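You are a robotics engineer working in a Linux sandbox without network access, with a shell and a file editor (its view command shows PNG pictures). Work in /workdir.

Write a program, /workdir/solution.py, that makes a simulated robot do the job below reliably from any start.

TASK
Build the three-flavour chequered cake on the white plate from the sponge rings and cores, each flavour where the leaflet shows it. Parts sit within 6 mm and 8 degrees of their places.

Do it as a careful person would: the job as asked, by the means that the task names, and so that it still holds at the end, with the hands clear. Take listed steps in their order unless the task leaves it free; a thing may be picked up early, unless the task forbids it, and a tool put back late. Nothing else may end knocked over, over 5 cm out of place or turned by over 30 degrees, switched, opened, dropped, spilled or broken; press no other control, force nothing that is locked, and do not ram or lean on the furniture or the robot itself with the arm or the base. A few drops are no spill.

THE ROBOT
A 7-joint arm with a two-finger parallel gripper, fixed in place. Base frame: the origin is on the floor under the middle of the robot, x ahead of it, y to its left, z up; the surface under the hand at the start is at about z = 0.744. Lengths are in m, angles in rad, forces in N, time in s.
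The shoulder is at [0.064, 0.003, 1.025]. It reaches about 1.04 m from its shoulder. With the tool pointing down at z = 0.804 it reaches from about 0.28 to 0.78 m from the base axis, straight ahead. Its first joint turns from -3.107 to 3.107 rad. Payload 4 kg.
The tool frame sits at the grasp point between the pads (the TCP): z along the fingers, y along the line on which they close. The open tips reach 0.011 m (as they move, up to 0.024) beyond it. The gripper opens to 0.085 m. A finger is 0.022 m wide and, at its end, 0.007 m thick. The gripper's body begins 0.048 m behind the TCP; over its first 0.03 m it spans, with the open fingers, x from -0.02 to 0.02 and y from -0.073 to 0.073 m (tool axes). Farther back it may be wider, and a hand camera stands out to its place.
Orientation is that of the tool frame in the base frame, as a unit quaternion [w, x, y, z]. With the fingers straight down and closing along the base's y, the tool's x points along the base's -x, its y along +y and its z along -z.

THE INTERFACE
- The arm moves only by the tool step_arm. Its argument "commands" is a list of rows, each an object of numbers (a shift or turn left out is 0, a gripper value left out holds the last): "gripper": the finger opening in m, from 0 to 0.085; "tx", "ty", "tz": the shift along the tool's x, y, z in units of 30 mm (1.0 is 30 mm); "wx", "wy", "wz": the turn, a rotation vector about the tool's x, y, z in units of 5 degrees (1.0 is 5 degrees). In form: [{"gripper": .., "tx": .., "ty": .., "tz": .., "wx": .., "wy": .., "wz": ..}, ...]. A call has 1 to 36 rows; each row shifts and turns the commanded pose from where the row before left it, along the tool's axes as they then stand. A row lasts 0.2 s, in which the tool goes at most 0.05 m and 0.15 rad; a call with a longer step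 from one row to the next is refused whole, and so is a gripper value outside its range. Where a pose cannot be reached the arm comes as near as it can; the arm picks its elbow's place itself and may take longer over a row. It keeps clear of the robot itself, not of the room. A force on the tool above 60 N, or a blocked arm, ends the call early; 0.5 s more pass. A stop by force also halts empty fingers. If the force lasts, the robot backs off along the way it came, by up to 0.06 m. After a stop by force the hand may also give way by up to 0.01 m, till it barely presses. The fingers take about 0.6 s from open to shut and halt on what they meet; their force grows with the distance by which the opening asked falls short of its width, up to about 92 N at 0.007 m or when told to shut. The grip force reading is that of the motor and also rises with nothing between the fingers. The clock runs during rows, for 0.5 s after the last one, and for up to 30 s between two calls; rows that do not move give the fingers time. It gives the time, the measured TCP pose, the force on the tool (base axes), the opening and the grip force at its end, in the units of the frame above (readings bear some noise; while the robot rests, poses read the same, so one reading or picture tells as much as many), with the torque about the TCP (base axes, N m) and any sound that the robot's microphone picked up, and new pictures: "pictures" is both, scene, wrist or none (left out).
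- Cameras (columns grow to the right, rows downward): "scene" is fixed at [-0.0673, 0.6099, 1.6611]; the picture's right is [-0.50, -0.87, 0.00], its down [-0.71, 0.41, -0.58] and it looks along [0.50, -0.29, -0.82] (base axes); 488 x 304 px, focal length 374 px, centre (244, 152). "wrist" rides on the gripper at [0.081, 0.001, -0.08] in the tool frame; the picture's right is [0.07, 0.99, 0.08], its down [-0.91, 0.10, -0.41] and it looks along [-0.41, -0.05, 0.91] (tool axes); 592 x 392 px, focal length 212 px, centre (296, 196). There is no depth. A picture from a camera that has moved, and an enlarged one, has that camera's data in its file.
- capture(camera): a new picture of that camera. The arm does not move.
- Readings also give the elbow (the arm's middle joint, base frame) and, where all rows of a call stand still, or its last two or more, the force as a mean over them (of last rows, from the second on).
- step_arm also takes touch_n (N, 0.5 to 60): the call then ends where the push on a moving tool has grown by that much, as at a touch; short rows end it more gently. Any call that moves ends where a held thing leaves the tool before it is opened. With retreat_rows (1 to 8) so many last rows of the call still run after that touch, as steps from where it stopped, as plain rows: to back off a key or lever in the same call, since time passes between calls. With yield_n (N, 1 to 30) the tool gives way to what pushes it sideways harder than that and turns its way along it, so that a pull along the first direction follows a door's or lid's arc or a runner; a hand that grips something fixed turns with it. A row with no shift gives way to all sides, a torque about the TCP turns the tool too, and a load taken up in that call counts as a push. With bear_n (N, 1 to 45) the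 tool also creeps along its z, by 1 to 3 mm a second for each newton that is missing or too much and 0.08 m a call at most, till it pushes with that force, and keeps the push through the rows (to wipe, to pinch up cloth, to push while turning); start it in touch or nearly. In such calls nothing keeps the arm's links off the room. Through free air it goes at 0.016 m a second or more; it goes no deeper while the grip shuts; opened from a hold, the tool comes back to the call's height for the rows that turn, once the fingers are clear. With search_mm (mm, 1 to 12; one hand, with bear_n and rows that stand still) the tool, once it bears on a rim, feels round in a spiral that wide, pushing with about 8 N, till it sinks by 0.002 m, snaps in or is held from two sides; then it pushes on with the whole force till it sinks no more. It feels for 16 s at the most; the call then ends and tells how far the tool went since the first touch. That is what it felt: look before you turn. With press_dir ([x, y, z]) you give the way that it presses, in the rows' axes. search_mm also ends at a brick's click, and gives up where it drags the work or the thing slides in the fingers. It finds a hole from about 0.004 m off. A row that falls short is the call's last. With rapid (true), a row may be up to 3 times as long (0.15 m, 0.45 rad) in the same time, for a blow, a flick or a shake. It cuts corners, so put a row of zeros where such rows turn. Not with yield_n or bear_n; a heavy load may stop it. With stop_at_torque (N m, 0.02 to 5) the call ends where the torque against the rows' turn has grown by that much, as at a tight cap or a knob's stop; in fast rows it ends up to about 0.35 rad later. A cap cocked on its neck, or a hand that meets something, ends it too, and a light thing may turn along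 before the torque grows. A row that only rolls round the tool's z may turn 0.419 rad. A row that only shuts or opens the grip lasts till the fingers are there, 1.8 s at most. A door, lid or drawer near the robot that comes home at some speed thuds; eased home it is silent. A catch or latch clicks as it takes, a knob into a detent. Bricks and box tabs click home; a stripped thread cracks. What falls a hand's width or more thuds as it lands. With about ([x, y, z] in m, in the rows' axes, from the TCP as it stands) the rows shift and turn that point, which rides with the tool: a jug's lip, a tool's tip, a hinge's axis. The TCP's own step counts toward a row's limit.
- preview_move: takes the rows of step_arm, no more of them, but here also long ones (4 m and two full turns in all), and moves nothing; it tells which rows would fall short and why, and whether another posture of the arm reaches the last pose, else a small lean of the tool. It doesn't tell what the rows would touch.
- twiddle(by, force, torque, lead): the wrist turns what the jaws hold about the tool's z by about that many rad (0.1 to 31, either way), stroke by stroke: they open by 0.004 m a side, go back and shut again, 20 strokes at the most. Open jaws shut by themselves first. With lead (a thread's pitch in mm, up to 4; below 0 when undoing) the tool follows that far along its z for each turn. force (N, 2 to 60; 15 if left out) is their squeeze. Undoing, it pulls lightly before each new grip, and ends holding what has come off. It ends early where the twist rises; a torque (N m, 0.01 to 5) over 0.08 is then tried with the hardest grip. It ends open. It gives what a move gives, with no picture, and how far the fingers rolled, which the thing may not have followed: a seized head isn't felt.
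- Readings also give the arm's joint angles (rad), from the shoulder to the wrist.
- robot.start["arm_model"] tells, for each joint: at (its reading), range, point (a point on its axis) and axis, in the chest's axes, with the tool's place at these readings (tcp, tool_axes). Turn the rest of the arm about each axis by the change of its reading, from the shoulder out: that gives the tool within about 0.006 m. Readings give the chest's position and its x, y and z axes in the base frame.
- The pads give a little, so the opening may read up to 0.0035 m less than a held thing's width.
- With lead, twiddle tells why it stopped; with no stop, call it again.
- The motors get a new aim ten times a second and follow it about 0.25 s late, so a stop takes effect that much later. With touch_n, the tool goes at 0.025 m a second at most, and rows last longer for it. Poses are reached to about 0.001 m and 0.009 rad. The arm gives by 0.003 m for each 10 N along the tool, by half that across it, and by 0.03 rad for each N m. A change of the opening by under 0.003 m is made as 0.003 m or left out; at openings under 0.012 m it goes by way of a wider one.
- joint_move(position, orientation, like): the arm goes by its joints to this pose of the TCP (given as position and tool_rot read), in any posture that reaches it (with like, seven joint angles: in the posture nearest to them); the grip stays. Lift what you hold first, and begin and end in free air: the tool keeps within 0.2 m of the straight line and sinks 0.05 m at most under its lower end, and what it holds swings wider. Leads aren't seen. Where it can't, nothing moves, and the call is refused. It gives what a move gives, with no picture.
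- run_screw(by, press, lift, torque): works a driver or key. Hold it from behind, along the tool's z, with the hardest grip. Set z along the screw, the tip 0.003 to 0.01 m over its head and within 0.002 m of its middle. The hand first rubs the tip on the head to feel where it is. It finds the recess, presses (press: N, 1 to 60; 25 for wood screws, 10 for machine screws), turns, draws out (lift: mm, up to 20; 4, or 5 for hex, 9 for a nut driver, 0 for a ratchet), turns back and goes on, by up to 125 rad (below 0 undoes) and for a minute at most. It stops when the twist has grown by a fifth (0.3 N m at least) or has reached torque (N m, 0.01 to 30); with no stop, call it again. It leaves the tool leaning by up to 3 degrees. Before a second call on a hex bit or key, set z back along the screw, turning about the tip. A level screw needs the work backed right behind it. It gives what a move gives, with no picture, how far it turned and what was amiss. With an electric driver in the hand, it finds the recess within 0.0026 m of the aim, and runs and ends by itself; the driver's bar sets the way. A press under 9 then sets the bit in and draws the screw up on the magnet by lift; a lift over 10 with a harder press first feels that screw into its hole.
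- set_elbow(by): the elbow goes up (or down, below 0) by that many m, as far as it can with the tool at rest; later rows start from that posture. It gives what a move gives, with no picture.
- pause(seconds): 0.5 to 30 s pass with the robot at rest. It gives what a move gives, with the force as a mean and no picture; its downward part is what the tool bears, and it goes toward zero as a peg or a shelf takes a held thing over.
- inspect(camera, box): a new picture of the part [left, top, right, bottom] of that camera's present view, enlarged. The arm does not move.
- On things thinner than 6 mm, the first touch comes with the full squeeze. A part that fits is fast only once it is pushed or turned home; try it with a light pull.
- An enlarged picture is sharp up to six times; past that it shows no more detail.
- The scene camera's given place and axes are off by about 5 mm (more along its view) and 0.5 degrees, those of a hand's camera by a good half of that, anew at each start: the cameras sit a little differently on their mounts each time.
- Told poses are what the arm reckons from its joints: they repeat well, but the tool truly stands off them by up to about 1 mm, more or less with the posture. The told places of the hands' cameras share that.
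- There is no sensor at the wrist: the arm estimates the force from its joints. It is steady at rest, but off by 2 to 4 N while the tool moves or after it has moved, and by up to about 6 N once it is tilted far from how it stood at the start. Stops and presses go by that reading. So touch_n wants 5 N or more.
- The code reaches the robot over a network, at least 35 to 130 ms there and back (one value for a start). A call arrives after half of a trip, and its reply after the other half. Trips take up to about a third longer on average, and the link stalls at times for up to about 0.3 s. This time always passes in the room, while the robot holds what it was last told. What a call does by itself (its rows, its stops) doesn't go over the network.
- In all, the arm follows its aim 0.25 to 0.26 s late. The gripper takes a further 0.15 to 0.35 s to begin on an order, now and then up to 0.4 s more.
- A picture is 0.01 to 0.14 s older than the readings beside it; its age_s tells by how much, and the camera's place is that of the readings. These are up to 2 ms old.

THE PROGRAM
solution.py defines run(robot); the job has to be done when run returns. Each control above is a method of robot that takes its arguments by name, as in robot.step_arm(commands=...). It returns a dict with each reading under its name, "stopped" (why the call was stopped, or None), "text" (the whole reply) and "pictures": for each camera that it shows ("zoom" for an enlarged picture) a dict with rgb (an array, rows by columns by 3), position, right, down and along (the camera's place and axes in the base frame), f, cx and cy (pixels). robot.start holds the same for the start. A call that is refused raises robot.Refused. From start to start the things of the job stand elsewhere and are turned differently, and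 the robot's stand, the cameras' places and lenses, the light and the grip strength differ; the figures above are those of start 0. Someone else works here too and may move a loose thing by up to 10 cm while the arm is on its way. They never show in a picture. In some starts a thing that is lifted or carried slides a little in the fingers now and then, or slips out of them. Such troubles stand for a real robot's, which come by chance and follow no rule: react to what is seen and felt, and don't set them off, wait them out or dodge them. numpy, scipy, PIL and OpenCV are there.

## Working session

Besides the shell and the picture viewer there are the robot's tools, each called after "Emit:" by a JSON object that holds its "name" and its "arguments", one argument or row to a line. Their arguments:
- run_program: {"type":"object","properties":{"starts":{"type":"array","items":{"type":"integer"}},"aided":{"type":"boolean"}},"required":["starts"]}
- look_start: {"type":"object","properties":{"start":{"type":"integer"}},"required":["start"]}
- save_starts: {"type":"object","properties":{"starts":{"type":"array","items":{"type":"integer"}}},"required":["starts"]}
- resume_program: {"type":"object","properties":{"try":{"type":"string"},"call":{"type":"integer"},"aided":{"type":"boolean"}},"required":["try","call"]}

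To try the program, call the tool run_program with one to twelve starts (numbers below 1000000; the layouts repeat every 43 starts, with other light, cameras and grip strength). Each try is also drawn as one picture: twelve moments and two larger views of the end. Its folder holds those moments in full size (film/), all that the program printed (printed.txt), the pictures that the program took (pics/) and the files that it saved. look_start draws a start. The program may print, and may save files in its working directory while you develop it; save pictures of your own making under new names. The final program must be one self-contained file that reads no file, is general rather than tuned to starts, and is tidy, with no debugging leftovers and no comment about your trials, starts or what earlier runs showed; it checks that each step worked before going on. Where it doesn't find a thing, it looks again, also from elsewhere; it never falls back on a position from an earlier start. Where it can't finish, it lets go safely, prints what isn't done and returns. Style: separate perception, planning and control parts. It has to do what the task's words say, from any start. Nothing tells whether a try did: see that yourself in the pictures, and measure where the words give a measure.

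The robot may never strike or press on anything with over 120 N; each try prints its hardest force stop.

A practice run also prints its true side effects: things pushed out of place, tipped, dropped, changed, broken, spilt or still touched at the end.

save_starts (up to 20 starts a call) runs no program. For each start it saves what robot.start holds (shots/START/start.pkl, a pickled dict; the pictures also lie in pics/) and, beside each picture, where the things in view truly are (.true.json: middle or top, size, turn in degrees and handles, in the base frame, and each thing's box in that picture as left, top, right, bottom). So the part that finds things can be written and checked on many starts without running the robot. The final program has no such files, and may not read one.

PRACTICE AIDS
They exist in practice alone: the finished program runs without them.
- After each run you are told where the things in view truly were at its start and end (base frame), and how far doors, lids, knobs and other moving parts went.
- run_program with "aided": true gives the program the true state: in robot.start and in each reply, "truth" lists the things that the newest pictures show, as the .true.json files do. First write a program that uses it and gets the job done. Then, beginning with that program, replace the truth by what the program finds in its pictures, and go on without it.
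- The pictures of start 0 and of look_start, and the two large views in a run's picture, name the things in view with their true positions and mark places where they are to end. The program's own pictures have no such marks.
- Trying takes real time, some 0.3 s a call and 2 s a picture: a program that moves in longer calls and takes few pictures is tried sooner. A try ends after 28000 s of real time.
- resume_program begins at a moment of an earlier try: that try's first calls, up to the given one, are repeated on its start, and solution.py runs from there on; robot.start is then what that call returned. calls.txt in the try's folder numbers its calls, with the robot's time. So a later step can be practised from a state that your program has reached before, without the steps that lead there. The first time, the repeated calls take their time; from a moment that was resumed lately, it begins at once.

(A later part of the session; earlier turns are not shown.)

```bash
cd /workdir && cat src/c_find.py src/d_leaf.py
```

```text
# ---- Finding the plate and the parts --------------------------------------------------

WORK_AREA = np.array([[0.2, -0.8], [1.0, 0.85]])
MAP_CELL = 0.0016
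WELL_SUPPORTED = 0.5
NO_TILT = 0.001


class RoundnessMap:
    """The edges of a view, laid onto a level plane, in which circles can be looked for."""

    def __init__(self, view, z):
        xs, ys = (np.arange(low, high, MAP_CELL) for low, high in WORK_AREA.T)
        self.points = np.dstack(np.broadcast_arrays(xs[:, None], ys, z))
        pixels = view.project(self.points)
        colours = cv2.GaussianBlur(view.sample(pixels), (0, 0), 1.0) + 12
        brightness = np.linalg.norm(colours, axis=2, keepdims=True)
        hue = colours / brightness
        dx, dy = ((change - 0.65 * hue * (change * hue).sum(2, keepdims=True)) / brightness
                  for change in np.gradient(colours, axis=(0, 1)))
        tensor = np.dstack([(dx * dx - dy * dy).sum(2), (2 * dx * dy).sum(2),
                            (dx * dx + dy * dy).sum(2)])
        tensor = cv2.GaussianBlur(tensor, (0, 0), 1.0) * view.shows(pixels)[..., None]
        self.directions = tensor[..., :2] / (tensor[..., 2:] + (0.6 * CLEAR_EDGE) ** 2)

    def centres(self, radii, count):
        """The likeliest middles of concentric circles with these radii."""
        size = int(max(radii) / MAP_CELL) + 4
        x, y = np.mgrid[-size:size + 1, -size:size + 1] * MAP_CELL
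        band = sum(np.exp(-0.5 * ((np.hypot(x, y) - r) / MAP_CELL) ** 2) for r in radii if r)
        kernel = band / band.sum() * np.exp(2j * np.arctan2(y, x))
        score = (cv2.filter2D(self.directions[..., 0], -1, kernel.real)
                 + cv2.filter2D(self.directions[..., 1], -1, kernel.imag))
        peaks = (score == cv2.dilate(score, np.ones((9, 9)))) & (score > 0.12)
        return self.points[peaks][np.argsort(-score[peaks])[:count]]


def share_shown(view, body):
    return view.shows(view.project(outline(body, view.eye)[0])).mean()


def face_pixels(view, body, shares=(0.3, 0.5, 0.7)):
    """Visible pixels round the near face, at shares of the way from its inner to its outer edge."""
    frame = facing_frame(body, view.eye)
    radii = body.hole + np.array(shares) * (body.radius - body.hole)
    pixels = view.project(np.vstack([circle(body, frame, radius, 1) for radius in radii]))
    return pixels[view.shows(pixels)]


def colours_at(view, pixels):
    return view.sample(pixels[None])[0] if len(pixels) else np.zeros((0, 3))


def stands_out(view, body):
    """Whether the body's face is smooth and of another colour than what lies around it."""
    face, around = face_pixels(view, body), face_pixels(view, body, (1.4, 1.7))
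    if min(len(face), len(around)) < 30:
        return False
    inside, outside = (np.median(colours_at(view, pixels), axis=0) + 12
                       for pixels in (face, around))
    grain = np.hypot(*((colours_at(view, face + step) - colours_at(view, face - step)).sum(1)
                       for step in np.eye(2)))
    ratio = np.log(inside / outside)
    contrast = np.hypot(ratio.std(), ratio.mean() / 3)
    return np.median(grain) < 0.1 * inside.sum() and contrast > 0.02


def measure(views, guess, others=(), reach=8, rise=0.01, tilt=0.3):
    """Fits a body to those of the views that show it, and notes its colour."""
    views = [view for view in views if share_shown(view, guess) > 0.25]
    if not views:
        return replace(guess, support=0.0)
    # A wide search can mistake a wall's upper edge for its lower one, so the tilt comes last.
    slid = fit(views, guess, others, (reach, 5, 3), rise, NO_TILT)
    body = fit(views, slid, others, (3, 2, 2), rise, tilt)
    if body.support < 0.75 and tilt > 0.1:
        body = best_supported([body, fit(views, guess, others, (reach, 6, 4, 3, 2), rise, tilt)])
    colours = np.vstack([colours_at(view, face_pixels(view, body)) for view in views])
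    if not len(colours):
        return replace(guess, support=0.0)
    return replace(body, axis=body.axis * np.copysign(1, body.axis[2]),
                   colour=np.median(colours, axis=0))


def steadied(body, axis):
    """The body with the expected axis, unless the measured one differs by more than noise."""
    askew = np.linalg.norm(np.cross(body.axis, axis)) * body.radius > 0.0025
    return body if askew else replace(body, axis=axis)


def best_supported(bodies):
    return max(bodies, key=lambda body: body.support, default=None)


def tipped_guesses(body):
    """The ways in which a part may lean on an edge or lie on its side."""
    tilts = {"large ring": (0.2,), "small ring": (0.35,), "core": (0.6, np.pi / 2)}[body.kind]
    return [replace(body, axis=turn(tilt * level_direction(heading)) @ UP)
            for tilt in tilts for heading in np.linspace(0, 2 * np.pi, 7, endpoint=False)]


def find_plate(view, rim_level):
    """The white plate in one view, with the scale that fits it, or None."""
    chart = RoundnessMap(view, rim_level)
    plates = [measure([view], Body("plate", centre, scale), tilt=0.01)
              for scale in np.arange(0.88, 1.13, 0.04)
              for centre in chart.centres([SHAPES["plate"][0] * scale], 3)]
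    plate = best_supported(plate for plate in plates
                           if plate.support > WELL_SUPPORTED and is_white(view, plate))
    if plate is None:
        return None
    stretch = (rim_level - view.eye[2]) / (plate.centre[2] - view.eye[2])
    return replace(plate, centre=view.eye + stretch * (plate.centre - view.eye),
                   scale=stretch * plate.scale)


def is_white(view, body):
    colours = colours_at(view, face_pixels(view, body, (0.3, 0.6, 0.9)))
    pale = (colours.min(1) > 0.45 * colours.max(1)) & (colours.max(1) > 100)
    return pale.sum() > 0.7 * max(len(pale), 20)


def clashes(body, other):
    """Whether a find is only another reading of a known body, or of that body's hole."""
    if body.radius > 0.8 * other.hole and np.linalg.norm(body.centre - other.centre) < 0.014:
        return True
    frame = facing_frame(body, body.centre + body.axis)
    inside = circle(body, frame, (body.radius + body.hole) / 2, 0)
    return other.distance(inside).min() < 0.004


# Hue in degrees and the logarithm of the brightness, each with its spread.
FLAVOUR_LOOKS = {"cocoa": (34, 7, -0.85, 0.22), "lemon": (51, 7, -0.1, 0.16),
                 "cherry": (8, 9, -0.14, 0.18)}
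WORST_MISFIT = 25.0


def flavour_misfit(colour, flavour):
    hue, _, value = cv2.cvtColor(np.float32([[colour]]) / 255, cv2.COLOR_RGB2HSV)[0, 0]
    usual_hue, hue_spread, usual_light, light_spread = FLAVOUR_LOOKS[flavour]
    return ((((hue - usual_hue + 180) % 360 - 180) / hue_spread) ** 2
            + ((np.log(value + 1e-3) - usual_light) / light_spread) ** 2)


def name_parts(bodies, names):
    """Matches bodies with names, each a kind and a flavour; some may stay without a match."""
    misfit = np.full((len(names), len(bodies)), WORST_MISFIT)
    for (i, (kind, flavour)), (j, body) in product(enumerate(names), enumerate(bodies)):
        if body.kind == kind:
            doubt = 50 * max(0.0, 0.8 - body.support)
            misfit[i, j] = min(WORST_MISFIT, flavour_misfit(body.colour, flavour) + doubt)
    return {names[i]: replace(bodies[j], flavour=names[i][1])
            for i, j in zip(*linear_sum_assignment(misfit)) if misfit[i, j] < WORST_MISFIT}


def could_be(body, names):
    return any(body.kind == kind and flavour_misfit(body.colour, flavour) < 2 * WORST_MISFIT
               for kind, flavour in names)


def recognised(body):
    return body.support > WELL_SUPPORTED and could_be(body, [body.name])


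def find_parts(views, names, top_level, scale, known, is_possible):
    """Looks for the named parts besides the known bodies, at places that `is_possible` allows.

    A find has to show in at least two of the views. Gives the parts found, by their names.
    """
    found = []

    def is_open(body):
        return is_possible(body.centre) and not any(clashes(body, other) for other in known + found)

    def claim(bodies, least):
        for body in sorted(bodies, key=lambda b: -b.support - 0.2 * bool(b.hole)):
            if (body.support > least and is_open(body)
                    and -0.04 < body.centre[2] - top_level < 0.025
                    and sum(stands_out(view, body) for view in views) > 1):
                found.append(body)
        return name_parts(found, names)

    sightings = []
    for view in views:
        chart = RoundnessMap(view, top_level)
        for kind in sorted({kind for kind, _ in names}):
            radius, hole, height = np.array(SHAPES[kind]) * scale
            guesses = [Body(kind, centre - UP * height / 2, scale)
                       for centre in chart.centres([radius, hole], 10 if hole else 50)]
            sightings += [(view, guess, measure([view], guess)) for guess in guesses
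                          if is_open(guess) and stands_out(view, guess)]
    flat = [measure(views, body, known) for *_, body in sightings if body.support > 0.4]
    named = claim(flat, 0.7)

    missing = [name for name in names if name not in named]
    tipped = [best_supported(measure([view], lean) for lean in tipped_guesses(guess))
              for view, guess, body in sightings
              if body.support > 0.25 and is_open(guess) and could_be(body, missing)]
    tipped = sorted(filter(is_open, tipped), key=lambda body: -body.support)[:5 * len(missing)]
    tipped = [measure(views, lean, known) for body in tipped
              if body.support > WELL_SUPPORTED for lean in [body] + tipped_guesses(body)]
    return claim(flat + tipped, 0.55)


def find_again(views, part, others=()):
    """A part at or close by its known pose, or None."""
    best = measure(views, part, others)
    if best.support < 0.75:
        shifts = 0.008 * np.vstack([np.eye(3), -np.eye(3)])
        guesses = tipped_guesses(part) + [part.shifted(shift) for shift in shifts]
        other = best_supported(measure(views, guess, others, reach=12) for guess in guesses)
        if other.support > best.support + 0.08:
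            best = other
    return best if recognised(best) and any(stands_out(view, best) for view in views) else None


def keeps_its_place(view, core):
    """Whether a held core lies as expected; pinched, it looks a little farther off than it is."""
    found = measure([view], core, reach=5, tilt=NO_TILT)
    sight, shift = unit(core.centre - view.eye), found.centre - core.centre
    return (recognised(found) and np.linalg.norm(np.cross(shift, sight)) < 0.002
            and -0.003 < shift @ sight < 0.006)


def looks_empty(views, ring):
    """Whether the foot of the ring's inner wall shows, which a part in its hole would hide."""
    strengths = []
    for view in views:
        edges = find_edges(view, ring, 3)
        x, y, z = (edges.points - ring.centre).T
        strengths += list(edges.weights[(z < 0) & (np.hypot(x, y) < ring.hole + 0.003)])
    return not strengths or np.percentile(strengths, 30) > 0.55


def find_at_seat(views, seat, stack):
    """The part that belongs in this seat, if it lies in it or sticks in its mouth; else None."""
    if seat.kind != "large ring" and looks_empty(views, stack[-1]):
        return None
    guesses = [seat.shifted(UP * rise) for rise in np.arange(0, 0.03, 0.006)]
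    part = best_supported(measure(views, guess, stack, tilt=NO_TILT) for guess in guesses)
    tipped = best_supported(measure(views, lean, stack, reach=12)
                            for guess in guesses[1:4] for lean in [guess] + tipped_guesses(guess))
    if tipped.support > part.support + 0.15:
        part = tipped
    is_there = (part.support > 0.4 and could_be(part, [part.name])
                and part.centre[2] > seat.centre[2] - part.height / 3)
    return part if is_there else None


def find_stack(views, bodies):
    """How far the plate, with what is on it, stands from its known place; None if not seen."""
    def confirmed(shift, support):
        if len(bodies) > 1:
            return support > 0.45
        return support > 0.5 and any(is_white(view, bodies[0].shifted(shift)) for view in views)

    shift, support = fit_stack(views, bodies, np.zeros(3))
    if confirmed(shift, support):
        return shift
    top = [body for body in bodies if body.kind in ("plate", "large ring")][-1]
    chart = RoundnessMap(views[-1], top.centre[2] + top.height / 2)
    fits = [fit_stack(views, bodies, (centre - top.centre) * [1, 1, 0])
            for centre in chart.centres([top.radius, top.hole], 12)
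            if level_distance(centre, top.centre) < 0.22]
    fits = [found for found in fits if confirmed(*found)
            and find_edges(views[-1], bodies[0].shifted(found[0]), 3,
                           [body.shifted(found[0]) for body in bodies[1:]]).support > 0.4]
    return max(fits, key=lambda found: found[1])[0] if fits else None


class Board(NamedTuple):
    """The work board: the middle of its top, the heading of its short side, and half its size."""
    middle: np.ndarray
    heading: float
    half: np.ndarray

    @property
    def axes(self):
        return np.array([level_direction(self.heading), level_direction(self.heading + np.pi / 2)])

    def inset(self, points):
        """How far inside the board's edges points lie, seen from above."""
        return (self.half - np.abs((points - self.middle) @ self.axes.T)).min(-1)

    def distance(self, points):
        """The distance of points from the board and from the counter under it."""
        over = points[..., 2] - self.middle[2]
        return np.minimum(np.maximum(over, -self.inset(points) - 0.002), over + BOARD_THICKNESS)


def find_board(views, plate, bodies):
    """Finds the board's four edges, where the colourful wood meets the grey counter."""
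    origin = plate.centre - UP * RIM_OVER_BOARD * plate.scale
    cell = 0.002
    depths, widths = np.arange(-0.4, 0.3, cell), np.arange(-0.56, 0.56, cell)
    grid = np.dstack(np.meshgrid(depths, widths, indexing="ij"))
    points = origin + grid @ np.eye(2, 3)
    total, count = np.zeros((2,) + points.shape[:2])
    for view in views:
        pixels = view.project(points)
        colours = cv2.GaussianBlur(view.sample(pixels), (0, 0), 1.0) + 5
        shown = view.without(bodies).shows(pixels)
        total += shown * (1 - colours.min(2) / colours.max(2))
        count += shown
    saturation = np.where(count > 0, total / np.maximum(count, 1), np.nan)

    def edge_pair(rises, places, shortest, longest):
        apart = places - places[:, None]
        possible = (apart > shortest) & (apart < longest) & (places * places[:, None] < 0)
        score = np.where(possible, rises[:, None] - rises, -np.inf)
        first, last = np.unravel_index(np.argmax(score), score.shape)
        return score[first, last], first, last

    boards = []
    for heading in np.radians(np.arange(-28, 28.1, 0.5)):
        turned = (grid @ turn(-UP * heading)[:2, :2] - grid[0, 0]) / cell
        chart = cv2.remap(saturation, turned[..., ::-1].astype(np.float32), None, cv2.INTER_LINEAR,
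                          borderValue=np.nan)
        rises = np.nansum(np.gradient(chart, axis=0)[:, np.abs(widths) < 0.36], axis=1)
        long_score, near, far = edge_pair(rises, depths, 0.25, 0.35)
        rises = np.nansum(np.gradient(chart, axis=1)[near:far], axis=0)
        short_score, right, left = edge_pair(rises, widths, 0.65, 0.86)
        low, high = grid[near, right], grid[far, left]
        middle = origin + turn(UP * heading) @ np.r_[(low + high) / 2, 0]
        boards.append((long_score + short_score, Board(middle, heading, (high - low) / 2)))
    return max(boards, key=lambda found: found[0])[1]


# ---- Reading the leaflet --------------------------------------------------------------

SHEET_WIDTH, SHEET_HEIGHT, SHEET_SLOPE = 0.42, 0.302, np.radians(61)
SHEET_CELL = 0.002
PANEL_WIDTH, PANEL_HEIGHT = 0.1005, 0.087
PANELS_CORNER = (0.009, 0.030)
# Steps 2 to 10 each draw the part to add in full colour over the faded cake so far:
# how far under the panel's top its middle lies, its half width and its half height.
STEP_DRAWINGS = [(0.045, 0.029, 0.022), (0.041, 0.021, 0.018), (0.045, 0.012, 0.012),
                 (0.044, 0.025, 0.020), (0.040, 0.018, 0.016), (0.047, 0.012, 0.012),
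                 (0.042, 0.023, 0.018), (0.038, 0.016, 0.014), (0.047, 0.012, 0.012)]


class Sheet(NamedTuple):
    """The leaflet's printed face: its top left corner, and the way that it leans back."""
    corner: np.ndarray
    heading: float
    match: float = 0.0

    @property
    def axes(self):
        """Rows: to the right, down the sheet, and into it."""
        right = level_direction(self.heading - np.pi / 2)
        down = -level_direction(self.heading) * np.cos(SHEET_SLOPE) - UP * np.sin(SHEET_SLOPE)
        return np.array([right, down, np.cross(right, down)])

    @property
    def middle(self):
        return self.points(np.array([SHEET_WIDTH, SHEET_HEIGHT]) / 2)

    def points(self, spots):
        return self.corner + spots @ self.axes[:2]

    def distance(self, points):
        """The distance of points from the sheet and from its stand behind it."""
        half = np.array([SHEET_WIDTH, SHEET_HEIGHT, 0.17]) / 2
        beyond = np.abs((points - self.corner) @ self.axes.T - half) - half
        return np.linalg.norm(np.maximum(beyond, 0), axis=-1) + np.minimum(beyond.max(-1), 0)


def panel_spot(panel, right, down):
    """The spot on the sheet that lies so far from the middle of a panel's upper edge."""
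    row, column = divmod(panel, 4)
    return np.add(PANELS_CORNER, ((column + 0.5) * PANEL_WIDTH + right, row * PANEL_HEIGHT + down))


def sheet_template():
    """Where the sheet bears ink, whatever the flavours are."""
    ink = np.zeros((round(SHEET_HEIGHT / SHEET_CELL), round(SHEET_WIDTH / SHEET_CELL)), np.float32)

    def blot(spot, half_width, half_height, depth):
        size = (2 * half_width / SHEET_CELL, 2 * half_height / SHEET_CELL)
        cv2.ellipse(ink, (tuple(spot / SHEET_CELL), size, 0), depth, -1)

    for step, (down, half_width, half_height) in enumerate(STEP_DRAWINGS):
        panel, kind = step + 1, KINDS[step % 3]
        cake = (0.062, 0.039, 0.028) if kind == "core" else (0.056, 0.026, 0.023)
        blot(panel_spot(panel, 0, cake[0]), *cake[1:], 0.45 if step else 0.0)
        blot(panel_spot(panel, 0, down), half_width, half_height, 0.85)
        if kind == "large ring":
            blot(panel_spot(panel, 0, down), 0.63 * half_width, 0.42 * half_height, 0.2)
        blot(panel_spot(panel, 0.0395, 0.009), 0.008, 0.007, 0.7)
        blot(panel_spot(panel, -0.045, 0.009), 0.004, 0.008, 0.6)
    blot(panel_spot(10, 0, 0.043), 0.035, 0.036, 0.85)
    blot(panel_spot(11, 0, 0.050), 0.028, 0.028, 0.85)
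    ink[4:11, 7:107] = 0.4  # the title
    return cv2.GaussianBlur(ink, (0, 0), 1.0)


def match_sheet(view, template, middle, heading, margin):
    """The best place for the sheet in the plane through `middle`, up to `margin` to a side."""
    plane = Sheet(middle, heading)
    half_width, half_height = SHEET_WIDTH / 2 + margin, SHEET_HEIGHT / 2 + 0.02
    spots = np.dstack(np.meshgrid(np.arange(-half_width, half_width, SHEET_CELL),
                                  np.arange(-half_height, half_height, SHEET_CELL)))
    blue = cv2.GaussianBlur(view.sample(view.project(plane.points(spots)))[..., 2], (0, 0), 1.0)
    paper = cv2.blur(cv2.morphologyEx(blue, cv2.MORPH_CLOSE, np.ones((41, 41))), (9, 9))
    scores = cv2.matchTemplate(1 - (blue + 5) / (paper + 5), template, cv2.TM_CCOEFF_NORMED)
    _, match, _, (column, row) = cv2.minMaxLoc(scores)
    return Sheet(plane.points(spots[row, column]), heading, match)


def find_sheet(view, plate, counter_level):
    """The leaflet, which stands on the counter somewhere behind the plate, or None."""
    template = sheet_template()
    middle = np.r_[plate.centre[:2] + [0.26, 0],
                   counter_level + SHEET_HEIGHT / 2 * np.sin(SHEET_SLOPE)]
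    heading = 0.0
    for count, depth_step, heading_step, margin in ((6, 0.03, 0.09, 0.32), (2, 0.01, 0.035, 0.03),
                                                    (2, 0.004, 0.015, 0.02)):
        steps = range(-count, count + 1)
        sheet = max((match_sheet(view, template, middle + [i * depth_step, 0, 0],
                                 heading + j * heading_step, margin)
                     for i, j in product(steps, steps)), key=lambda found: found.match)
        middle, heading = sheet.middle, sheet.heading
    return sheet if sheet.match > 0.65 else None


def read_recipe(view, sheet):
    """The kind and flavour of each of the nine steps, or None where the colours are unclear."""
    colours = []
    for step, (down, half_width, half_height) in enumerate(STEP_DRAWINGS):
        spots = panel_spot(step + 1, 0, down) + 0.78 * np.c_[half_width * COS, half_height * SIN]
        pixels = view.project(sheet.points(spots))
        if view.shows(pixels).mean() < 0.7:
            return None
        colours.append(np.median(colours_at(view, pixels[view.shows(pixels)]), axis=0) + 1)
    red, green, _ = np.transpose(colours)
    yellowness = green / red
    by_red = np.argsort(red)
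    by_hue = sorted(by_red[3:], key=lambda step: yellowness[step])
    if (red[by_red[3]] < 1.15 * red[by_red[2]]
            or yellowness[by_hue[3]] < 1.1 * yellowness[by_hue[2]]):
        return None
    recipe = [(KINDS[step % 3],
               "cocoa" if step in by_red[:3] else "cherry" if step in by_hue[:3] else "lemon")
              for step in range(len(STEP_DRAWINGS))]
    return recipe if len(set(recipe)) == len(recipe) else None
```

```bash
cd /workdir && cat src/e_scene.py src/f_plan.py
```

```text
# ---- Keeping track of the things ------------------------------------------------------

SEAT_TOLERANCE = 0.004


class Scene:
    """Where the things were last seen."""

    def __init__(self, plate):
        self.plate = plate
        self.cake = []    # the parts that sit in their places, in the recipe's order
        self.loose = {}   # the parts that lie about, by their names
        self.board = None
        self.sheet = None

    @property
    def stack(self):
        return [self.plate] + self.cake

    @property
    def top_layer(self):
        return self.cake[(len(self.cake) - 1) // len(KINDS) * len(KINDS):]

    @property
    def layer_offset(self):
        """How far the top layer lies off the plate's middle."""
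        return ((self.top_layer or [self.plate])[0].centre - self.plate.centre) * [1, 1, 0]

    @property
    def is_centred(self):
        return np.linalg.norm(self.layer_offset) < SEAT_TOLERANCE

    @property
    def board_level(self):
        return self.plate.centre[2] - RIM_OVER_BOARD * self.plate.scale

    def bodies(self, but=None):
        return self.stack + [part for name, part in self.loose.items() if name != but]

    def obstacles(self, but=None):
        return self.bodies(but) + [thing for thing in (self.board, self.sheet) if thing]

    def seat(self, part):
        """The next part as it is to sit: over the plate's middle, or in the ring around it."""
        if part.kind != "large ring":
            return replace(part, centre=self.cake[-1].centre, axis=UP)
        if self.cake:
            z = self.cake[-len(KINDS)].centre[2] + part.height
        else:
            z = self.plate.centre[2] - RIM_OVER_PLATE_FLOOR * part.scale + part.height / 2
        return replace(part, centre=np.r_[self.plate.centre[:2], z], axis=UP)

    def is_seated(self, part):
        return (np.linalg.norm(part.centre - self.seat(part).centre) < SEAT_TOLERANCE
                and part.tilt * part.radius < 1.25 * SEAT_TOLERANCE)

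    def is_halfway_in(self, part):
        seat = self.seat(part)
        return (part.kind == "core" and part.tilt < 0.3
                and level_distance(part.centre, seat.centre) < SEAT_TOLERANCE
                and part.centre[2] - seat.centre[2] < 0.55 * part.height)

    def follow_stack(self, views):
        """Notes where the plate and the cake stand now; False where they are not seen."""
        shift = find_stack(views, self.stack)
        if shift is not None:
            self.plate, *self.cake = (body.shifted(shift) for body in self.stack)
        return shift is not None

    def follow_layers(self, views):
        """Measures the top layer and what is under it separately, as it can slide on its own."""
        split = len(self.stack) - len(self.top_layer)
        lower, upper = self.stack[:split], self.stack[split:]
        stack = []
        for bodies, cover in ((lower, upper), (upper, []))[:1 + bool(upper)]:
            shift, support = fit_stack([view.without(cover) for view in views], bodies, np.zeros(3))
            stack += [body.shifted(shift * (support > 0.45)) for body in bodies]
        self.plate, *self.cake = stack

    def follow_parts(self, views, names):
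        """Measures these loose parts anew, and forgets those that are no longer there."""
        for name in names:
            part = find_again(views, self.loose.pop(name), self.bodies())
            if part:
                self.loose[name] = part

    def add_parts(self, views, names, resting_level):
        """Looks for these parts on and round the board, lying at about that level."""
        def is_possible(point):
            return (level_distance(point, self.plate.centre) < 0.65
                    and (self.board is None or self.board.inset(point) > -0.25)
                    and (self.sheet is None or self.sheet.distance(point) > 0.012))

        scale = self.plate.scale
        top_level = resting_level + SHAPES["core"][2] * scale
        self.loose.update(find_parts(views, names, top_level, scale, self.bodies(), is_possible))


# ======================================================================================
# Planning
# ======================================================================================

SHOULDER = np.array([0.06, 0.0, 1.025])
WRIST_BEHIND_TCP = 0.3095
WRIST_RANGE = (0.28, 0.72)  # from the shoulder
WIDEST_TWIST = 2.4
CAMERA_ON_TOOL = np.array([0.081, 0.0, -0.08])
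WIDE_OPEN = 0.085
PRESSING_OPENING = 0.012
FINGER_HALF_WIDTH = 0.011
HOVER = 0.02  # room under the fingertips or the held part for the last look
LIFT = 0.05
LONGEST_SLIDE = 0.018  # how far a core may be left to slide down its hole


# ---- The arm's reach and the hand's room ----------------------------------------------

def bearing(point):
    return float(np.arctan2(point[1] - SHOULDER[1], point[0] - SHOULDER[0]))


def hand_axes(heading, pitch=0.0):
    """Fingers down and the camera toward `heading`; a pitch swings the fingers that way."""
    return turn(UP * heading) @ np.diag([1.0, -1.0, -1.0]) @ turn([0.0, pitch, 0.0])


def lean_and_twist(pose):
    """The rotation vector by which the tool leans, and its heading against the arm's bearing."""
    lean = swing(-UP, pose.axes[:, 2])
    x, y, _ = turn(-UP * bearing(pose.position)) @ turn(-lean) @ pose.axes[:, 0]
    return lean, float(np.arctan2(y, x))


def coordinates(pose):
    """Position, lean and heading: between two such sets the wrist never winds past its stop."""
    lean, twist = lean_and_twist(pose)
    return np.r_[pose.position, lean, bearing(pose.position) + twist]


def between(start, goal, shares):
    first, last = coordinates(start), coordinates(goal)
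    return [Pose(c[:3], turn(c[3:6]) @ hand_axes(c[6]))
            for c in first + np.outer(shares, last - first)]


def wrist_offset(pose):
    return pose.position - WRIST_BEHIND_TCP * pose.axes[:, 2] - SHOULDER


def within_reach(pose):
    """The nearest pose with the same axes that the arm reaches."""
    wrist = wrist_offset(pose)
    return pose.shifted(unit(wrist) * np.clip(np.linalg.norm(wrist), *WRIST_RANGE) - wrist)


def strain(poses):
    """How awkward some poses with the same axes are for the arm; infinite out of its reach."""
    lean, twist = lean_and_twist(poses[0])
    lengths = [np.linalg.norm(wrist_offset(pose)) for pose in poses]
    if (abs(twist) > WIDEST_TWIST or np.linalg.norm(lean) > 1.0
            or min(lengths) < WRIST_RANGE[0] or max(lengths) > WRIST_RANGE[1]):
        return np.inf
    return 0.15 * twist ** 2 + 0.7 * lean @ lean + 60 * max(0.0, max(lengths) - 0.66) ** 2


def cut_points(cuts):
    """Points round cuts through the hand, each given by its half length, half width and z."""
    return np.array([(i * x, j * y, z) for x, y, z in cuts for i in (-1, 0, 1) for j in (-1, 1)])


def finger_points(opening):
    pad, tip = opening / 2, tip_length(opening)
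    return cut_points((FINGER_HALF_WIDTH, pad + out, tip - back)
                      for out, back in ((0, 0), (0.007, 0), (0.014, 0.012), (0.014, 0.025)))


def hand_points(opening, held=None):
    """Points on the hand, its camera and the held part, in the tool's frame."""
    linkage = (0.02, opening / 2 + 0.031, tip_length(opening) - 0.038)
    body = [(0.02, 0.073, -0.06), (0.04, 0.04, -0.07), (0.055, 0.055, -0.18), (0.06, 0.06, -0.3)]
    camera = list(product((0.06, 0.125), (-0.08, -0.03, 0.03, 0.08), (-0.06, -0.12)))
    points = [finger_points(opening), cut_points([linkage] + body), camera]
    if held:
        points.append(circle(held, facing_frame(held, -UP), held.radius, -1)[::3])
    return np.vstack(points)


def clearance(poses, points, obstacles):
    swept = np.vstack([pose.to_base(points) for pose in poses])
    return min((thing.distance(swept).min() for thing in obstacles), default=np.inf)


def cheapest(options, obstacles):
    """The plan with the least cost and risk, and that sum; None where all of them collide.

    Each option is a cost, the poses to pass, the points that have to stay clear, and a plan.
    """
    best, least = None, np.inf
    for cost, poses, points, plan in sorted(options, key=lambda option: option[0]):
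        if cost >= least:
            break
        room = clearance(poses, points, obstacles)
        cost += (max(0.0, 0.007 - room) / 0.004) ** 2
        if room > 0.0005 and cost < least:
            best, least = plan, cost
    return best, least


def plan_route(start, goal, points, obstacles):
    """The lowest chain of poses to the goal that keeps the points clear of the obstacles."""
    wanted = min(0.015, clearance([start, goal], points, obstacles) - 0.002)
    routes = []
    for rise, back, share in product((0.0, 0.02, 0.05, 0.09), (0.0, 0.08), (0.5, 0.25, 0.0)):
        level = max(start.position[2], goal.position[2]) + rise
        route = [within_reach(via.shifted([-back, 0.0, level - via.position[2]]))
                 for via in between(start, goal, sorted({share, 1 - share}))] + [goal]
        swept = [pose for leg in zip([start] + route, route)
                 for pose in between(*leg, np.linspace(0, 1, 16))]
        routes.append((clearance(swept, points, obstacles), route))
        if routes[-1][0] >= wanted:
            break
    return max(routes, key=lambda found: found[0])[1]


# ---- Viewpoints -----------------------------------------------------------------------

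HOME = Pose(np.array([0.52, 0.05, 1.15]), hand_axes(0.0, 0.3))


def viewpoint(target, distance, slant=0.0, twist=0.0, aside=0.0):
    """The pose in which the camera sees a target over the fingers, `slant` off the vertical."""
    heading = bearing(target) + twist
    axes = hand_axes(heading, slant + 0.2)
    eye = target - distance * hand_axes(heading, slant)[:, 2] + aside * axes[:, 1]
    return within_reach(Pose(eye - axes @ CAMERA_ON_TOOL, axes))


def overviews(middle, variation):
    targets = [middle + [-0.02, y + 0.06 * variation, 0.0] for y in (0.24, -0.24, 0.0)]
    return [viewpoint(target, 0.41 - 0.08 * abs(variation), 0.15 - 0.12 * variation,
                      -0.8 * bearing(target)) for target in targets]


def calibration_views(plate):
    return [viewpoint(plate.centre - [0.04, 0.0, 0.0], 0.24, slant, twist)
            for slant, twist in ((-0.15, -1.45), (0.62, -1.45), (0.62, 1.45), (-0.15, 1.45))]


def close_views(target, distance, aside, variation):
    return [viewpoint(target, distance, 0.05, 0.5 * variation, side * aside) for side in (-1, 1)]


def leaflet_view(plate, variation):
    position = plate.centre + [-0.06, 0.1 * variation, 0.27 + 0.04 * abs(variation)]
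    return within_reach(Pose(position, hand_axes(0.0, 1.1 - 0.2 * abs(variation))))


# ---- Grasps ---------------------------------------------------------------------------

class Grip(NamedTuple):
    """The openings with which the fingers reach for a part, hold it and let it go."""
    entry: float
    hold: float
    release: float


def grip_for(part):
    """Sponge dents easily, so rings hang on spread fingers and cores get the lightest pinch."""
    if not part.hole:
        hold = 2 * part.radius - 0.0014
        return Grip(hold + 0.012, hold, hold + 0.008)
    fingers = 0.0197 if part.kind == "large ring" else 0.0166
    hold = 2 * np.sqrt(part.hole ** 2 - FINGER_HALF_WIDTH ** 2) - fingers
    return Grip(max(hold - 0.018, 0.002), hold, hold - 0.012)


class Stroke(NamedTuple):
    """A straight move from a pose in free air to the one where the fingers do their work."""
    hover: Pose
    end: Pose


def grasp_stroke(part, axes):
    """Brings the fingers, with these axes, over the face that is turned to them."""
    fingers = axes[:, 2]
    outward = -part.axis * np.sign(part.axis @ fingers)
    pitch = angle(outward, -fingers)
    depth = 0.66 * part.height - 0.008 * np.sin(pitch) if part.hole else 0.009
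    middle = part.centre + outward * (part.height - depth) / 2
    end = Pose(middle + fingers * (depth / 2 / np.cos(pitch) - tip_length(grip_for(part).hold)),
               axes)
    way_out = outward if part.hole else -fingers
    return Stroke(end.shifted(way_out * (depth + HOVER + 0.02 * np.sin(pitch))), end)


def plan_placing(held, seat, in_cake, obstacles):
    """The stroke that sets the held part level on a seat, or None, and its cost."""
    grip = grip_for(held)
    levelled = turn(swing(held.axis, -UP))
    lowest_tip = ((finger_points(grip.release) - held.centre) @ held.axis).min()
    # Fingers round a core have to stop over the ring; the core slides the rest of the way.
    barrier = held.height / 2 if in_cake and not held.hole else -held.height / 2
    drop = max(0.0015, barrier + 0.0025 - lowest_tip)
    if drop > LONGEST_SLIDE:
        return None, np.inf
    options, points = [], hand_points(grip.hold)
    for twist in np.radians(np.arange(-135, 136, 15)):
        axes = hand_axes(bearing(seat.centre) + twist) @ levelled
        seated = Pose(seat.centre - axes @ held.centre, axes)
        stroke = Stroke(seated.shifted(UP * (held.height + HOVER)), seated.shifted(UP * drop))
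        options.append((strain(stroke), [stroke.end.shifted(UP * 0.006)], points, stroke))
    return cheapest(options, obstacles)


def plan_grasp(part, seat, obstacles, failed):
    """The tool's axes for a grasp that also suits the seat, unlike the failed ones; or None."""
    steepest, per_pitch = (35, 6.0) if part.hole else (55, 2.0)
    options, points = [], hand_points(grip_for(part).entry)
    for pitch in np.radians(np.arange(-steepest, steepest + 1, 5)):
        held = seat.carried(grasp_stroke(seat, hand_axes(0.0, pitch)).end.inverse())
        # Where this hold doesn't reach the seat, the part has to be set down and taken anew.
        onward = min(plan_placing(held, seat, True, obstacles)[1], 6.0)
        for side, spin in product((1, -1), np.radians(np.arange(0, 360, 10))):
            axes = turn(swing(UP, side * part.axis)) @ hand_axes(bearing(part.centre) + spin, pitch)
            if axes[2, 2] > -0.5:
                continue
            stroke = grasp_stroke(part, axes)
            cost = (strain([*stroke, stroke.end.shifted(UP * LIFT)]) + onward
                    + per_pitch * pitch ** 2 + axes[2, 1] ** 2
                    + sum(np.exp(2 * (np.trace(axes.T @ other) - 3)) for other in failed))
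            options.append((cost, stroke, points, axes))
    return cheapest(options, obstacles)[0]


def plan_press(seat):
    """The stroke with which the fingertips ease a core down into its seat."""
    strokes = []
    for pitch in np.radians(np.arange(0, 40, 5)):
        axes = hand_axes(bearing(seat.centre), pitch)
        tip_edge = axes @ [-FINGER_HALF_WIDTH * np.sign(pitch), 0.0, tip_length(PRESSING_OPENING)]
        end = Pose(seat.centre + UP * (seat.height / 2 + 0.001) - tip_edge, axes)
        strokes.append(Stroke(end.shifted(UP * (seat.height + HOVER)), end))
    return min(strokes, key=strain)


def plan_nudge(ring, offset, obstacles):
    """The stroke with which the fingertips push a ring back by its offset, or None."""
    place, outward = ring.shifted(-offset), unit(offset)
    options, points = [], hand_points(PRESSING_OPENING)
    for lean, side in product(np.radians(np.arange(0, 45, 5)), (1, -1)):
        axes = (turn(lean * level_direction(bearing(ring.centre) - np.pi / 2))
                @ hand_axes(np.arctan2(side * outward[1], side * outward[0])))
        tips = place.centre + outward * (ring.radius + 0.03)
        apart = Pose(tips - axes[:, 2] * tip_length(PRESSING_OPENING), axes)
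        end = apart.shifted(-outward * clearance([apart], finger_points(PRESSING_OPENING), [place]))
        stroke = Stroke(end.shifted(offset + 0.008 * outward), end)
        options.append((strain(stroke), [stroke.hover], points, stroke))
    return cheapest(options, obstacles)[0]


def free_seats(part, board, bodies):
    """Places on the board where a part can be set down, the roomiest first."""
    steps = [np.arange(-half, half, 0.015) for half in board.half]
    points = board.middle + np.array(list(product(*steps))) @ board.axes
    room = np.min([np.linalg.norm((points - body.centre)[:, :2], axis=1) - body.radius - part.radius
                   for body in bodies] + [board.inset(points) - 0.02], axis=0)
    stretch = np.abs(np.linalg.norm((points - SHOULDER)[:, :2], axis=1) - 0.58)
    order = np.argsort(0.1 * stretch - np.minimum(room, 0.035))
    return [replace(part, centre=points[i] + UP * part.height / 2, axis=UP)
            for i in order if room[i] > 0.004]
```

```bash
cd /workdir && cat src/g_arm.py src/h_job.py
```

```text
# ======================================================================================
# Control
# ======================================================================================

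ROW_TIME = 0.2
ROW_TURN = 0.13
SHIFT_UNIT, TURN_UNIT = 0.03, np.radians(5)
ELBOW_UP = [0.1, 0.3, 0.0, 1.3, 0.0, 1.2, 0.0]
TOUCH = 6.0


class Setback(Exception):
    """A step has not worked; the job goes on from a new look."""


def row(start, goal):
    """The row of step_arm that takes the tool from one pose to the next."""
    shift = (goal.position - start.position) @ start.axes / SHIFT_UNIT
    rotation = turn_vector(start.axes.T @ goal.axes) / TURN_UNIT
    return dict(zip(("tx", "ty", "tz", "wx", "wy", "wz"), map(float, np.r_[shift, rotation])))


def eased(start, goal, speed):
    """A pose for each row of a straight move that starts and ends gently."""
    change = coordinates(goal) - coordinates(start)
    count = 1 + int(np.ceil(max(np.linalg.norm(change[:3]) / (speed * ROW_TIME),
                                (np.linalg.norm(change[3:6]) + abs(change[6])) / ROW_TURN)))
    paces = np.ones(count)
    paces[[0, -1]] = 0.5
    return between(start, goal, np.cumsum(paces) / paces.sum())


class Arm:
    """The arm with its gripper and camera."""

    def __init__(self, robot):
        self.robot = robot
        self.reading = robot.start
        self.aim = self.pose  # rows go on from the commanded pose, not from the measured one
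        self.mount_error = np.zeros(6)

    @property
    def pose(self):
        rotation = Rotation.from_quat(np.roll(self.reading["tool_rot"], -1))
        return Pose(np.array(self.reading["position"], float), rotation.as_matrix())

    @property
    def opening(self):
        return self.reading["gripper_width"]

    @property
    def is_wound_up(self):
        """Whether the elbow has wandered far to one side."""
        return abs(self.reading["joint angles"][2] - ELBOW_UP[2]) > 0.8

    def look(self):
        picture = self.robot.capture(camera="wrist")["pictures"]["wrist"]
        return View(picture, self.pose, self.opening, self.mount_error)

    def unwind(self):
        """Goes to the home pose, in a posture from which all of the board is in easy reach."""
        quaternion = np.roll(Rotation.from_matrix(HOME.axes).as_quat(), 1)
        with suppress(self.robot.Refused):
            self.reading = self.robot.joint_move(position=HOME.position.tolist(),
                                                 orientation=quaternion.tolist(), like=ELBOW_UP)
        self.aim = self.pose

    def move(self, *route, speed=0.2, opening=None, **guard):
        """Moves straight from pose to pose; raises a Setback where it doesn't get there."""
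        poses = [self.aim]
        for goal in route:
            poses += eased(poses[-1], goal, speed)
        rows = [row(*pair) for pair in zip(poses, poses[1:])] + [{}]
        if opening is not None:
            rows[0]["gripper"] = float(opening)
        for first in range(0, len(rows), 36):
            self.reading = self.robot.step_arm(commands=rows[first:first + 36], **guard)
            if self.reading["stopped"] or "out of reach" in self.reading["text"]:
                self.aim = self.pose
                raise Setback(self.reading["stopped"] or "a pose was out of reach")
        # Drawing the noted aim toward the reading lets the next move make up for a lasting error.
        self.aim, = between(poses[-1], self.pose, [0.4])

    def feel_along(self, goal, speed=0.025):
        """Moves slowly, and stops at a touch."""
        self.move(goal, speed=speed, touch_n=TOUCH)

    def set_opening(self, opening):
        """Moves the fingers, and tells whether they went all the way."""
        stopped = self.robot.step_arm(commands=[{"gripper": float(opening)}])["stopped"]
        self.reading = self.robot.pause(seconds=0.5)
        if stopped:
            self.aim = self.pose
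        return not stopped

    def take_hold(self, grip):
        """The jaws can't make small steps, so a grip that is cut short starts over."""
        for _ in range(3):
            if self.set_opening(grip.hold):
                return
            self.set_opening(grip.release)
        raise Setback("the fingers get no hold")


# ======================================================================================
# The job
# ======================================================================================

MOST_SETBACKS = 9  # in a row, before the job is given up
VARIATIONS = (0.0, 0.5, -0.5, 1.0, -1.0)


def title(name):
    kind, flavour = name
    return f"the {flavour} {kind}"


class Job:
    """Decides from what is known what to do next, does it, and checks it."""

    def __init__(self, robot):
        self.arm = Arm(robot)
        self.scene = None
        self.recipe = None
        self.taken = None   # the next part, as it looked where it was last picked up
        self.held = None    # the part in the fingers, in the tool's frame
        self.has_slid = False
        self.setbacks = 0
        self.failed_grasps = []

    @property
    def steps_left(self):
        return self.recipe[len(self.scene.cake):]

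    @property
    def variation(self):
        """Moves the viewpoints, so that each new look after a setback is from elsewhere."""
        return VARIATIONS[self.setbacks % len(VARIATIONS)]

    def build(self):
        self.arm.unwind()
        while self.recipe is None or self.steps_left or not self.scene.is_centred:
            try:
                self.next_step()
            except Setback as setback:
                self.setbacks += 1
                if self.setbacks > MOST_SETBACKS:
                    raise
                print(f"Looking again: {setback}.")
                self.back_off()
                if self.setbacks % 4 == 0 and not self.held:
                    self.go_home()

    def next_step(self):
        if self.scene is None:
            self.survey()
        elif self.recipe is None:
            self.read_leaflet()
        elif self.held:
            self.deliver()
        elif not self.scene.is_centred:
            self.centre_layer()
        elif self.steps_left[0] not in self.scene.loose:
            self.search(self.steps_left[0])
        elif self.scene.is_halfway_in(self.scene.loose[self.steps_left[0]]):
            self.press_home(self.steps_left[0])
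        else:
            self.fetch(self.steps_left[0])

    # ---- Moving about and looking -----------------------------------------------------

    def travel(self, goal, opening=None):
        points = hand_points(max(self.arm.opening, opening or 0.0), self.held)
        obstacles = self.scene.obstacles() if self.scene else []
        self.arm.move(*plan_route(self.arm.aim, goal, points, obstacles),
                      speed=0.15 if self.held else 0.2, opening=opening)

    def go_home(self):
        with suppress(Setback):
            self.travel(HOME)
        self.arm.unwind()

    def back_off(self):
        """Rises straight out of whatever the hand was doing, and sees what it still holds."""
        with suppress(Setback):
            rise = np.clip(HOME.position[2] - 0.15 - self.arm.pose.position[2], 0.0, LIFT)
            self.arm.move(within_reach(self.arm.pose.shifted(UP * rise)), speed=0.06)
        if self.held:
            with suppress(Setback):
                self.check_hold(self.arm.look())

    def look_from(self, poses):
        views = []
        for pose in poses:
            self.travel(pose, None if self.held else WIDE_OPEN)
            view = self.arm.look()
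            views.append(self.check_hold(view) if self.held else view)
        return views

    def look_closely(self, target, aside):
        """Two views of a spot, from high enough for the fingers to clear the cake."""
        highest = max(body.centre[2] for body in self.scene.bodies())
        poses = close_views(target, max(0.2, highest + 0.165 - target[2]), aside, self.variation)
        return self.look_from(sorted(poses, key=lambda pose: level_distance(
            pose.position, self.arm.pose.position)))

    def check_hold(self, view):
        """Measures how the part lies in the fingers, and gives the view of what is behind it."""
        expected = self.held.carried(view.tool)
        if expected.kind == "core" and keeps_its_place(view, expected):
            return view.without([expected])
        part = find_again([view], expected)
        fingers = view.tool.to_base(finger_points(self.arm.opening))
        if part is None or part.distance(fingers).min() > 0.003:
            self.held, self.scene.loose[expected.name] = None, self.taken
            raise Setback(f"{title(expected.name)} is not in the fingers")
        held = steadied(part, expected.axis).carried(view.tool.inverse())
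        self.held = replace(held, axis=-held.axis * np.sign(held.axis[2]))
        self.has_slid = part.kind == "core"
        return view.without([part])

    # ---- Getting to know the scene ----------------------------------------------------

    def survey(self):
        """Finds the plate, the parts and the board, and calibrates the camera on them."""
        home = within_reach(HOME.shifted([0.0, 0.2 * self.variation, 0.0]))
        wide = self.look_from([home])
        plate = find_plate(wide[0], COUNTER_LEVEL + BOARD_THICKNESS + RIM_OVER_BOARD)
        if plate is None:
            raise Setback("the plate is not to be seen")
        wide += self.look_from(overviews(plate.centre - [0.05, 0.0, 0.0], self.variation))
        views = wide + self.look_from(calibration_views(plate))
        correction = calibrate(views, [plate])
        if any(find_edges(view, plate, 3).support < WELL_SUPPORTED
               for view in views if share_shown(view, plate) > 0.5):
            raise Setback("the plate is not where it was")
        scene = Scene(plate)
        scene.add_parts(wide, list(product(KINDS, FLAVOURS)), scene.board_level)
        self.arm.mount_error += correction + calibrate(views, scene.bodies())
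        scene.board = find_board(wide, plate, scene.bodies())
        self.scene, self.setbacks = scene, 0

    def read_leaflet(self):
        scene = self.scene
        view, = self.look_from([leaflet_view(scene.plate, self.variation)])
        self.go_home()
        scene.sheet = find_sheet(view, scene.plate, scene.board_level - BOARD_THICKNESS)
        self.recipe = read_recipe(view, scene.sheet) if scene.sheet else None
        if self.recipe is None:
            raise Setback("the leaflet could not be read")
        self.setbacks = 0

    def look_over_board(self):
        """Brings the places of all things up to date, and gives the views that it took."""
        scene = self.scene
        views = self.look_from(overviews(scene.board.middle, self.variation))
        if not scene.follow_stack(views):
            raise Setback("the plate is not to be seen")
        scene.follow_parts(views, list(scene.loose))
        missing = [name for name in self.steps_left[bool(self.held):] if name not in scene.loose]
        if missing:
            scene.add_parts(views, missing, scene.board_level)
        return views

    def search(self, name):
        """Looks for a lost part: in its seat, about the board, and on top of other things."""
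        scene = self.scene
        if self.taken and (self.check_seat() or name in scene.loose):
            return
        views = self.look_over_board()
        highest = max(body.centre[2] + body.height for body in scene.bodies())
        for level in np.arange(scene.board_level + 0.015, highest, 0.015):
            if name not in scene.loose:
                scene.add_parts(views, [name], level)
        if name not in scene.loose:
            raise Setback(f"{title(name)} is not to be seen")

    # ---- Handling a part --------------------------------------------------------------

    def fetch(self, name):
        scene, arm = self.scene, self.arm
        if arm.is_wound_up:
            self.go_home()
        spot = scene.loose[name].centre
        views = self.look_closely(spot, aside=0.07)
        scene.follow_parts(views, [part.name for part in scene.loose.values()
                                   if level_distance(part.centre, spot) < part.radius + 0.07])
        if name not in scene.loose:
            raise Setback(f"{title(name)} is not where it was")
        part = steadied(scene.loose[name], UP)
        axes = plan_grasp(part, scene.seat(part), scene.obstacles(but=name), self.failed_grasps)
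        if axes is None:
            raise Setback(f"the fingers can't get at {title(name)}")
        self.travel(grasp_stroke(part, axes).hover, grip_for(part).entry)

        last_view, others = arm.look(), scene.bodies(but=name)
        part = measure(views + [last_view], part, others)
        if not recognised(part) or find_edges(last_view, part, 3, others).support < 0.35:
            del scene.loose[name]
            raise Setback(f"{title(name)} is not where it was")
        self.failed_grasps.append(axes)
        self.grasp(steadied(part, UP), axes)
        self.failed_grasps.pop()

    def grasp(self, part, axes):
        arm, stroke = self.arm, grasp_stroke(part, axes)
        arm.move(stroke.hover)
        arm.feel_along(stroke.end)
        arm.take_hold(grip_for(part))
        self.taken = self.scene.loose.pop(part.name)
        self.held, self.has_slid = part.carried(arm.pose.inverse()), False
        arm.move(stroke.end.shifted(UP * LIFT), speed=0.08)
        self.check_hold(arm.look())

    def deliver(self):
        name = self.held.name
        stroke = self.line_up()
        if stroke is None:
            self.set_down()
            raise Setback(f"{title(name)} needs another grip")
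        self.put(stroke)
        if not self.check_seat():
            raise Setback(f"{title(name)} does not sit in its place")

    def line_up(self):
        """Brings the held part over its seat. Gives the stroke into it; None if there is none."""
        scene = self.scene
        for _ in range(4):
            stroke, _ = plan_placing(self.held, scene.seat(self.held), True, scene.obstacles())
            if stroke is None:
                return None
            self.travel(stroke.hover)
            if not scene.follow_stack([self.check_hold(self.arm.look())]):
                self.look_over_board()
                continue
            # One view can't tell well how a core lies that has slid, so a new grip is safer.
            if self.has_slid and self.setbacks < 3:
                return None
            part = self.held.carried(stroke.hover)
            miss = scene.seat(part).centre + UP * (part.height + HOVER) - part.centre
            if np.linalg.norm(miss * [1, 1, 2]) < 0.003 and part.tilt < 0.02:
                return Stroke(*(pose.shifted(miss * [1, 1, 0]) for pose in stroke))
        raise Setback(f"{title(self.held.name)} does not line up with its place")

    def put(self, stroke):
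        arm = self.arm
        arm.move(stroke.hover)
        arm.feel_along(stroke.end)
        self.let_go()

    def let_go(self):
        self.arm.set_opening(grip_for(self.held).release)
        self.held = None
        self.arm.move(within_reach(self.arm.aim.shifted(UP * 0.04)), speed=0.08)

    def set_down(self):
        """Puts the held part on a free spot of the board."""
        scene = self.scene
        for seat in free_seats(self.held, scene.board, scene.bodies()):
            stroke, _ = plan_placing(self.held, seat, False, scene.obstacles())
            if stroke:
                self.travel(stroke.hover)
                self.check_hold(self.arm.look())
                self.put(stroke)
                scene.loose[seat.name] = seat
                return
        raise Setback(f"there is no room to set {title(self.held.name)} down")

    def press_home(self, name):
        """Eases down a core that has stuck on its way into the ring."""
        stroke = plan_press(self.scene.seat(self.scene.loose[name]))
        self.travel(stroke.hover, PRESSING_OPENING)
        self.taken = self.scene.loose.pop(name)
        self.arm.feel_along(stroke.end, speed=0.008)
        self.arm.move(stroke.hover, speed=0.08)
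        if not self.check_seat():
            raise Setback(f"{title(name)} does not sit in its place")

    def centre_layer(self):
        """Pushes the top layer back over the plate's middle."""
        scene, arm = self.scene, self.arm
        stroke = plan_nudge(scene.top_layer[0], scene.layer_offset, scene.obstacles())
        if stroke:
            above = within_reach(stroke.hover.shifted(UP * LIFT))
            self.travel(above, PRESSING_OPENING)
            arm.feel_along(stroke.hover)
            arm.feel_along(stroke.end, speed=0.01)
            arm.move(stroke.hover, above, speed=0.08)
        self.look_at_cake([])
        if not scene.is_centred:
            raise Setback("the top layer is off the middle")
        self.setbacks = 0

    def look_at_cake(self, newcomers):
        """Measures the plate and the cake anew from two sides, and gives the views."""
        views = self.look_closely((self.scene.stack + newcomers)[-1].centre, aside=0.12)
        uncovered = [view.without(newcomers) for view in views]
        if self.scene.follow_stack(uncovered):
            self.scene.follow_layers(uncovered)
        return views

    def check_seat(self):
        """Whether the part that was taken last sits in its place; if so, it joins the cake."""
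        scene = self.scene
        views = self.look_at_cake([scene.seat(self.taken)])
        part = find_at_seat(views, scene.seat(self.taken), scene.stack)
        if part is None:
            return False
        if not scene.is_seated(part):
            scene.loose[part.name] = part
            return False
        scene.cake.append(replace(part, axis=UP))
        self.taken, self.setbacks, self.failed_grasps = None, 0, []
        return True

    # ---- Ending -----------------------------------------------------------------------

    def withdraw(self):
        """Lets go of whatever is held, without dropping it, and takes the hand clear."""
        troubles = Setback, self.arm.robot.Refused
        with suppress(*troubles):
            self.back_off()
            if self.held:
                self.set_down()
        if self.held:
            bottom = self.held.carried(self.arm.pose).centre[2] - self.held.height / 2
            with suppress(*troubles):
                self.arm.feel_along(self.arm.pose.shifted(UP * (self.scene.board_level - bottom)))
            with suppress(*troubles):
                self.let_go()
        with suppress(*troubles):
            self.travel(HOME)

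    def report(self):
        if self.recipe is None:
            return "Not done: no part of the cake is built."
        if self.steps_left:
            return f"Not done: the cake lacks {', '.join(map(title, self.steps_left))}."
        return "The cake is built."


def run(robot):
    job = Job(robot)
    try:
        job.build()
    except (Setback, robot.Refused) as reason:
        print(f"Giving up: {reason}.")
    job.withdraw()
    print(job.report())
```

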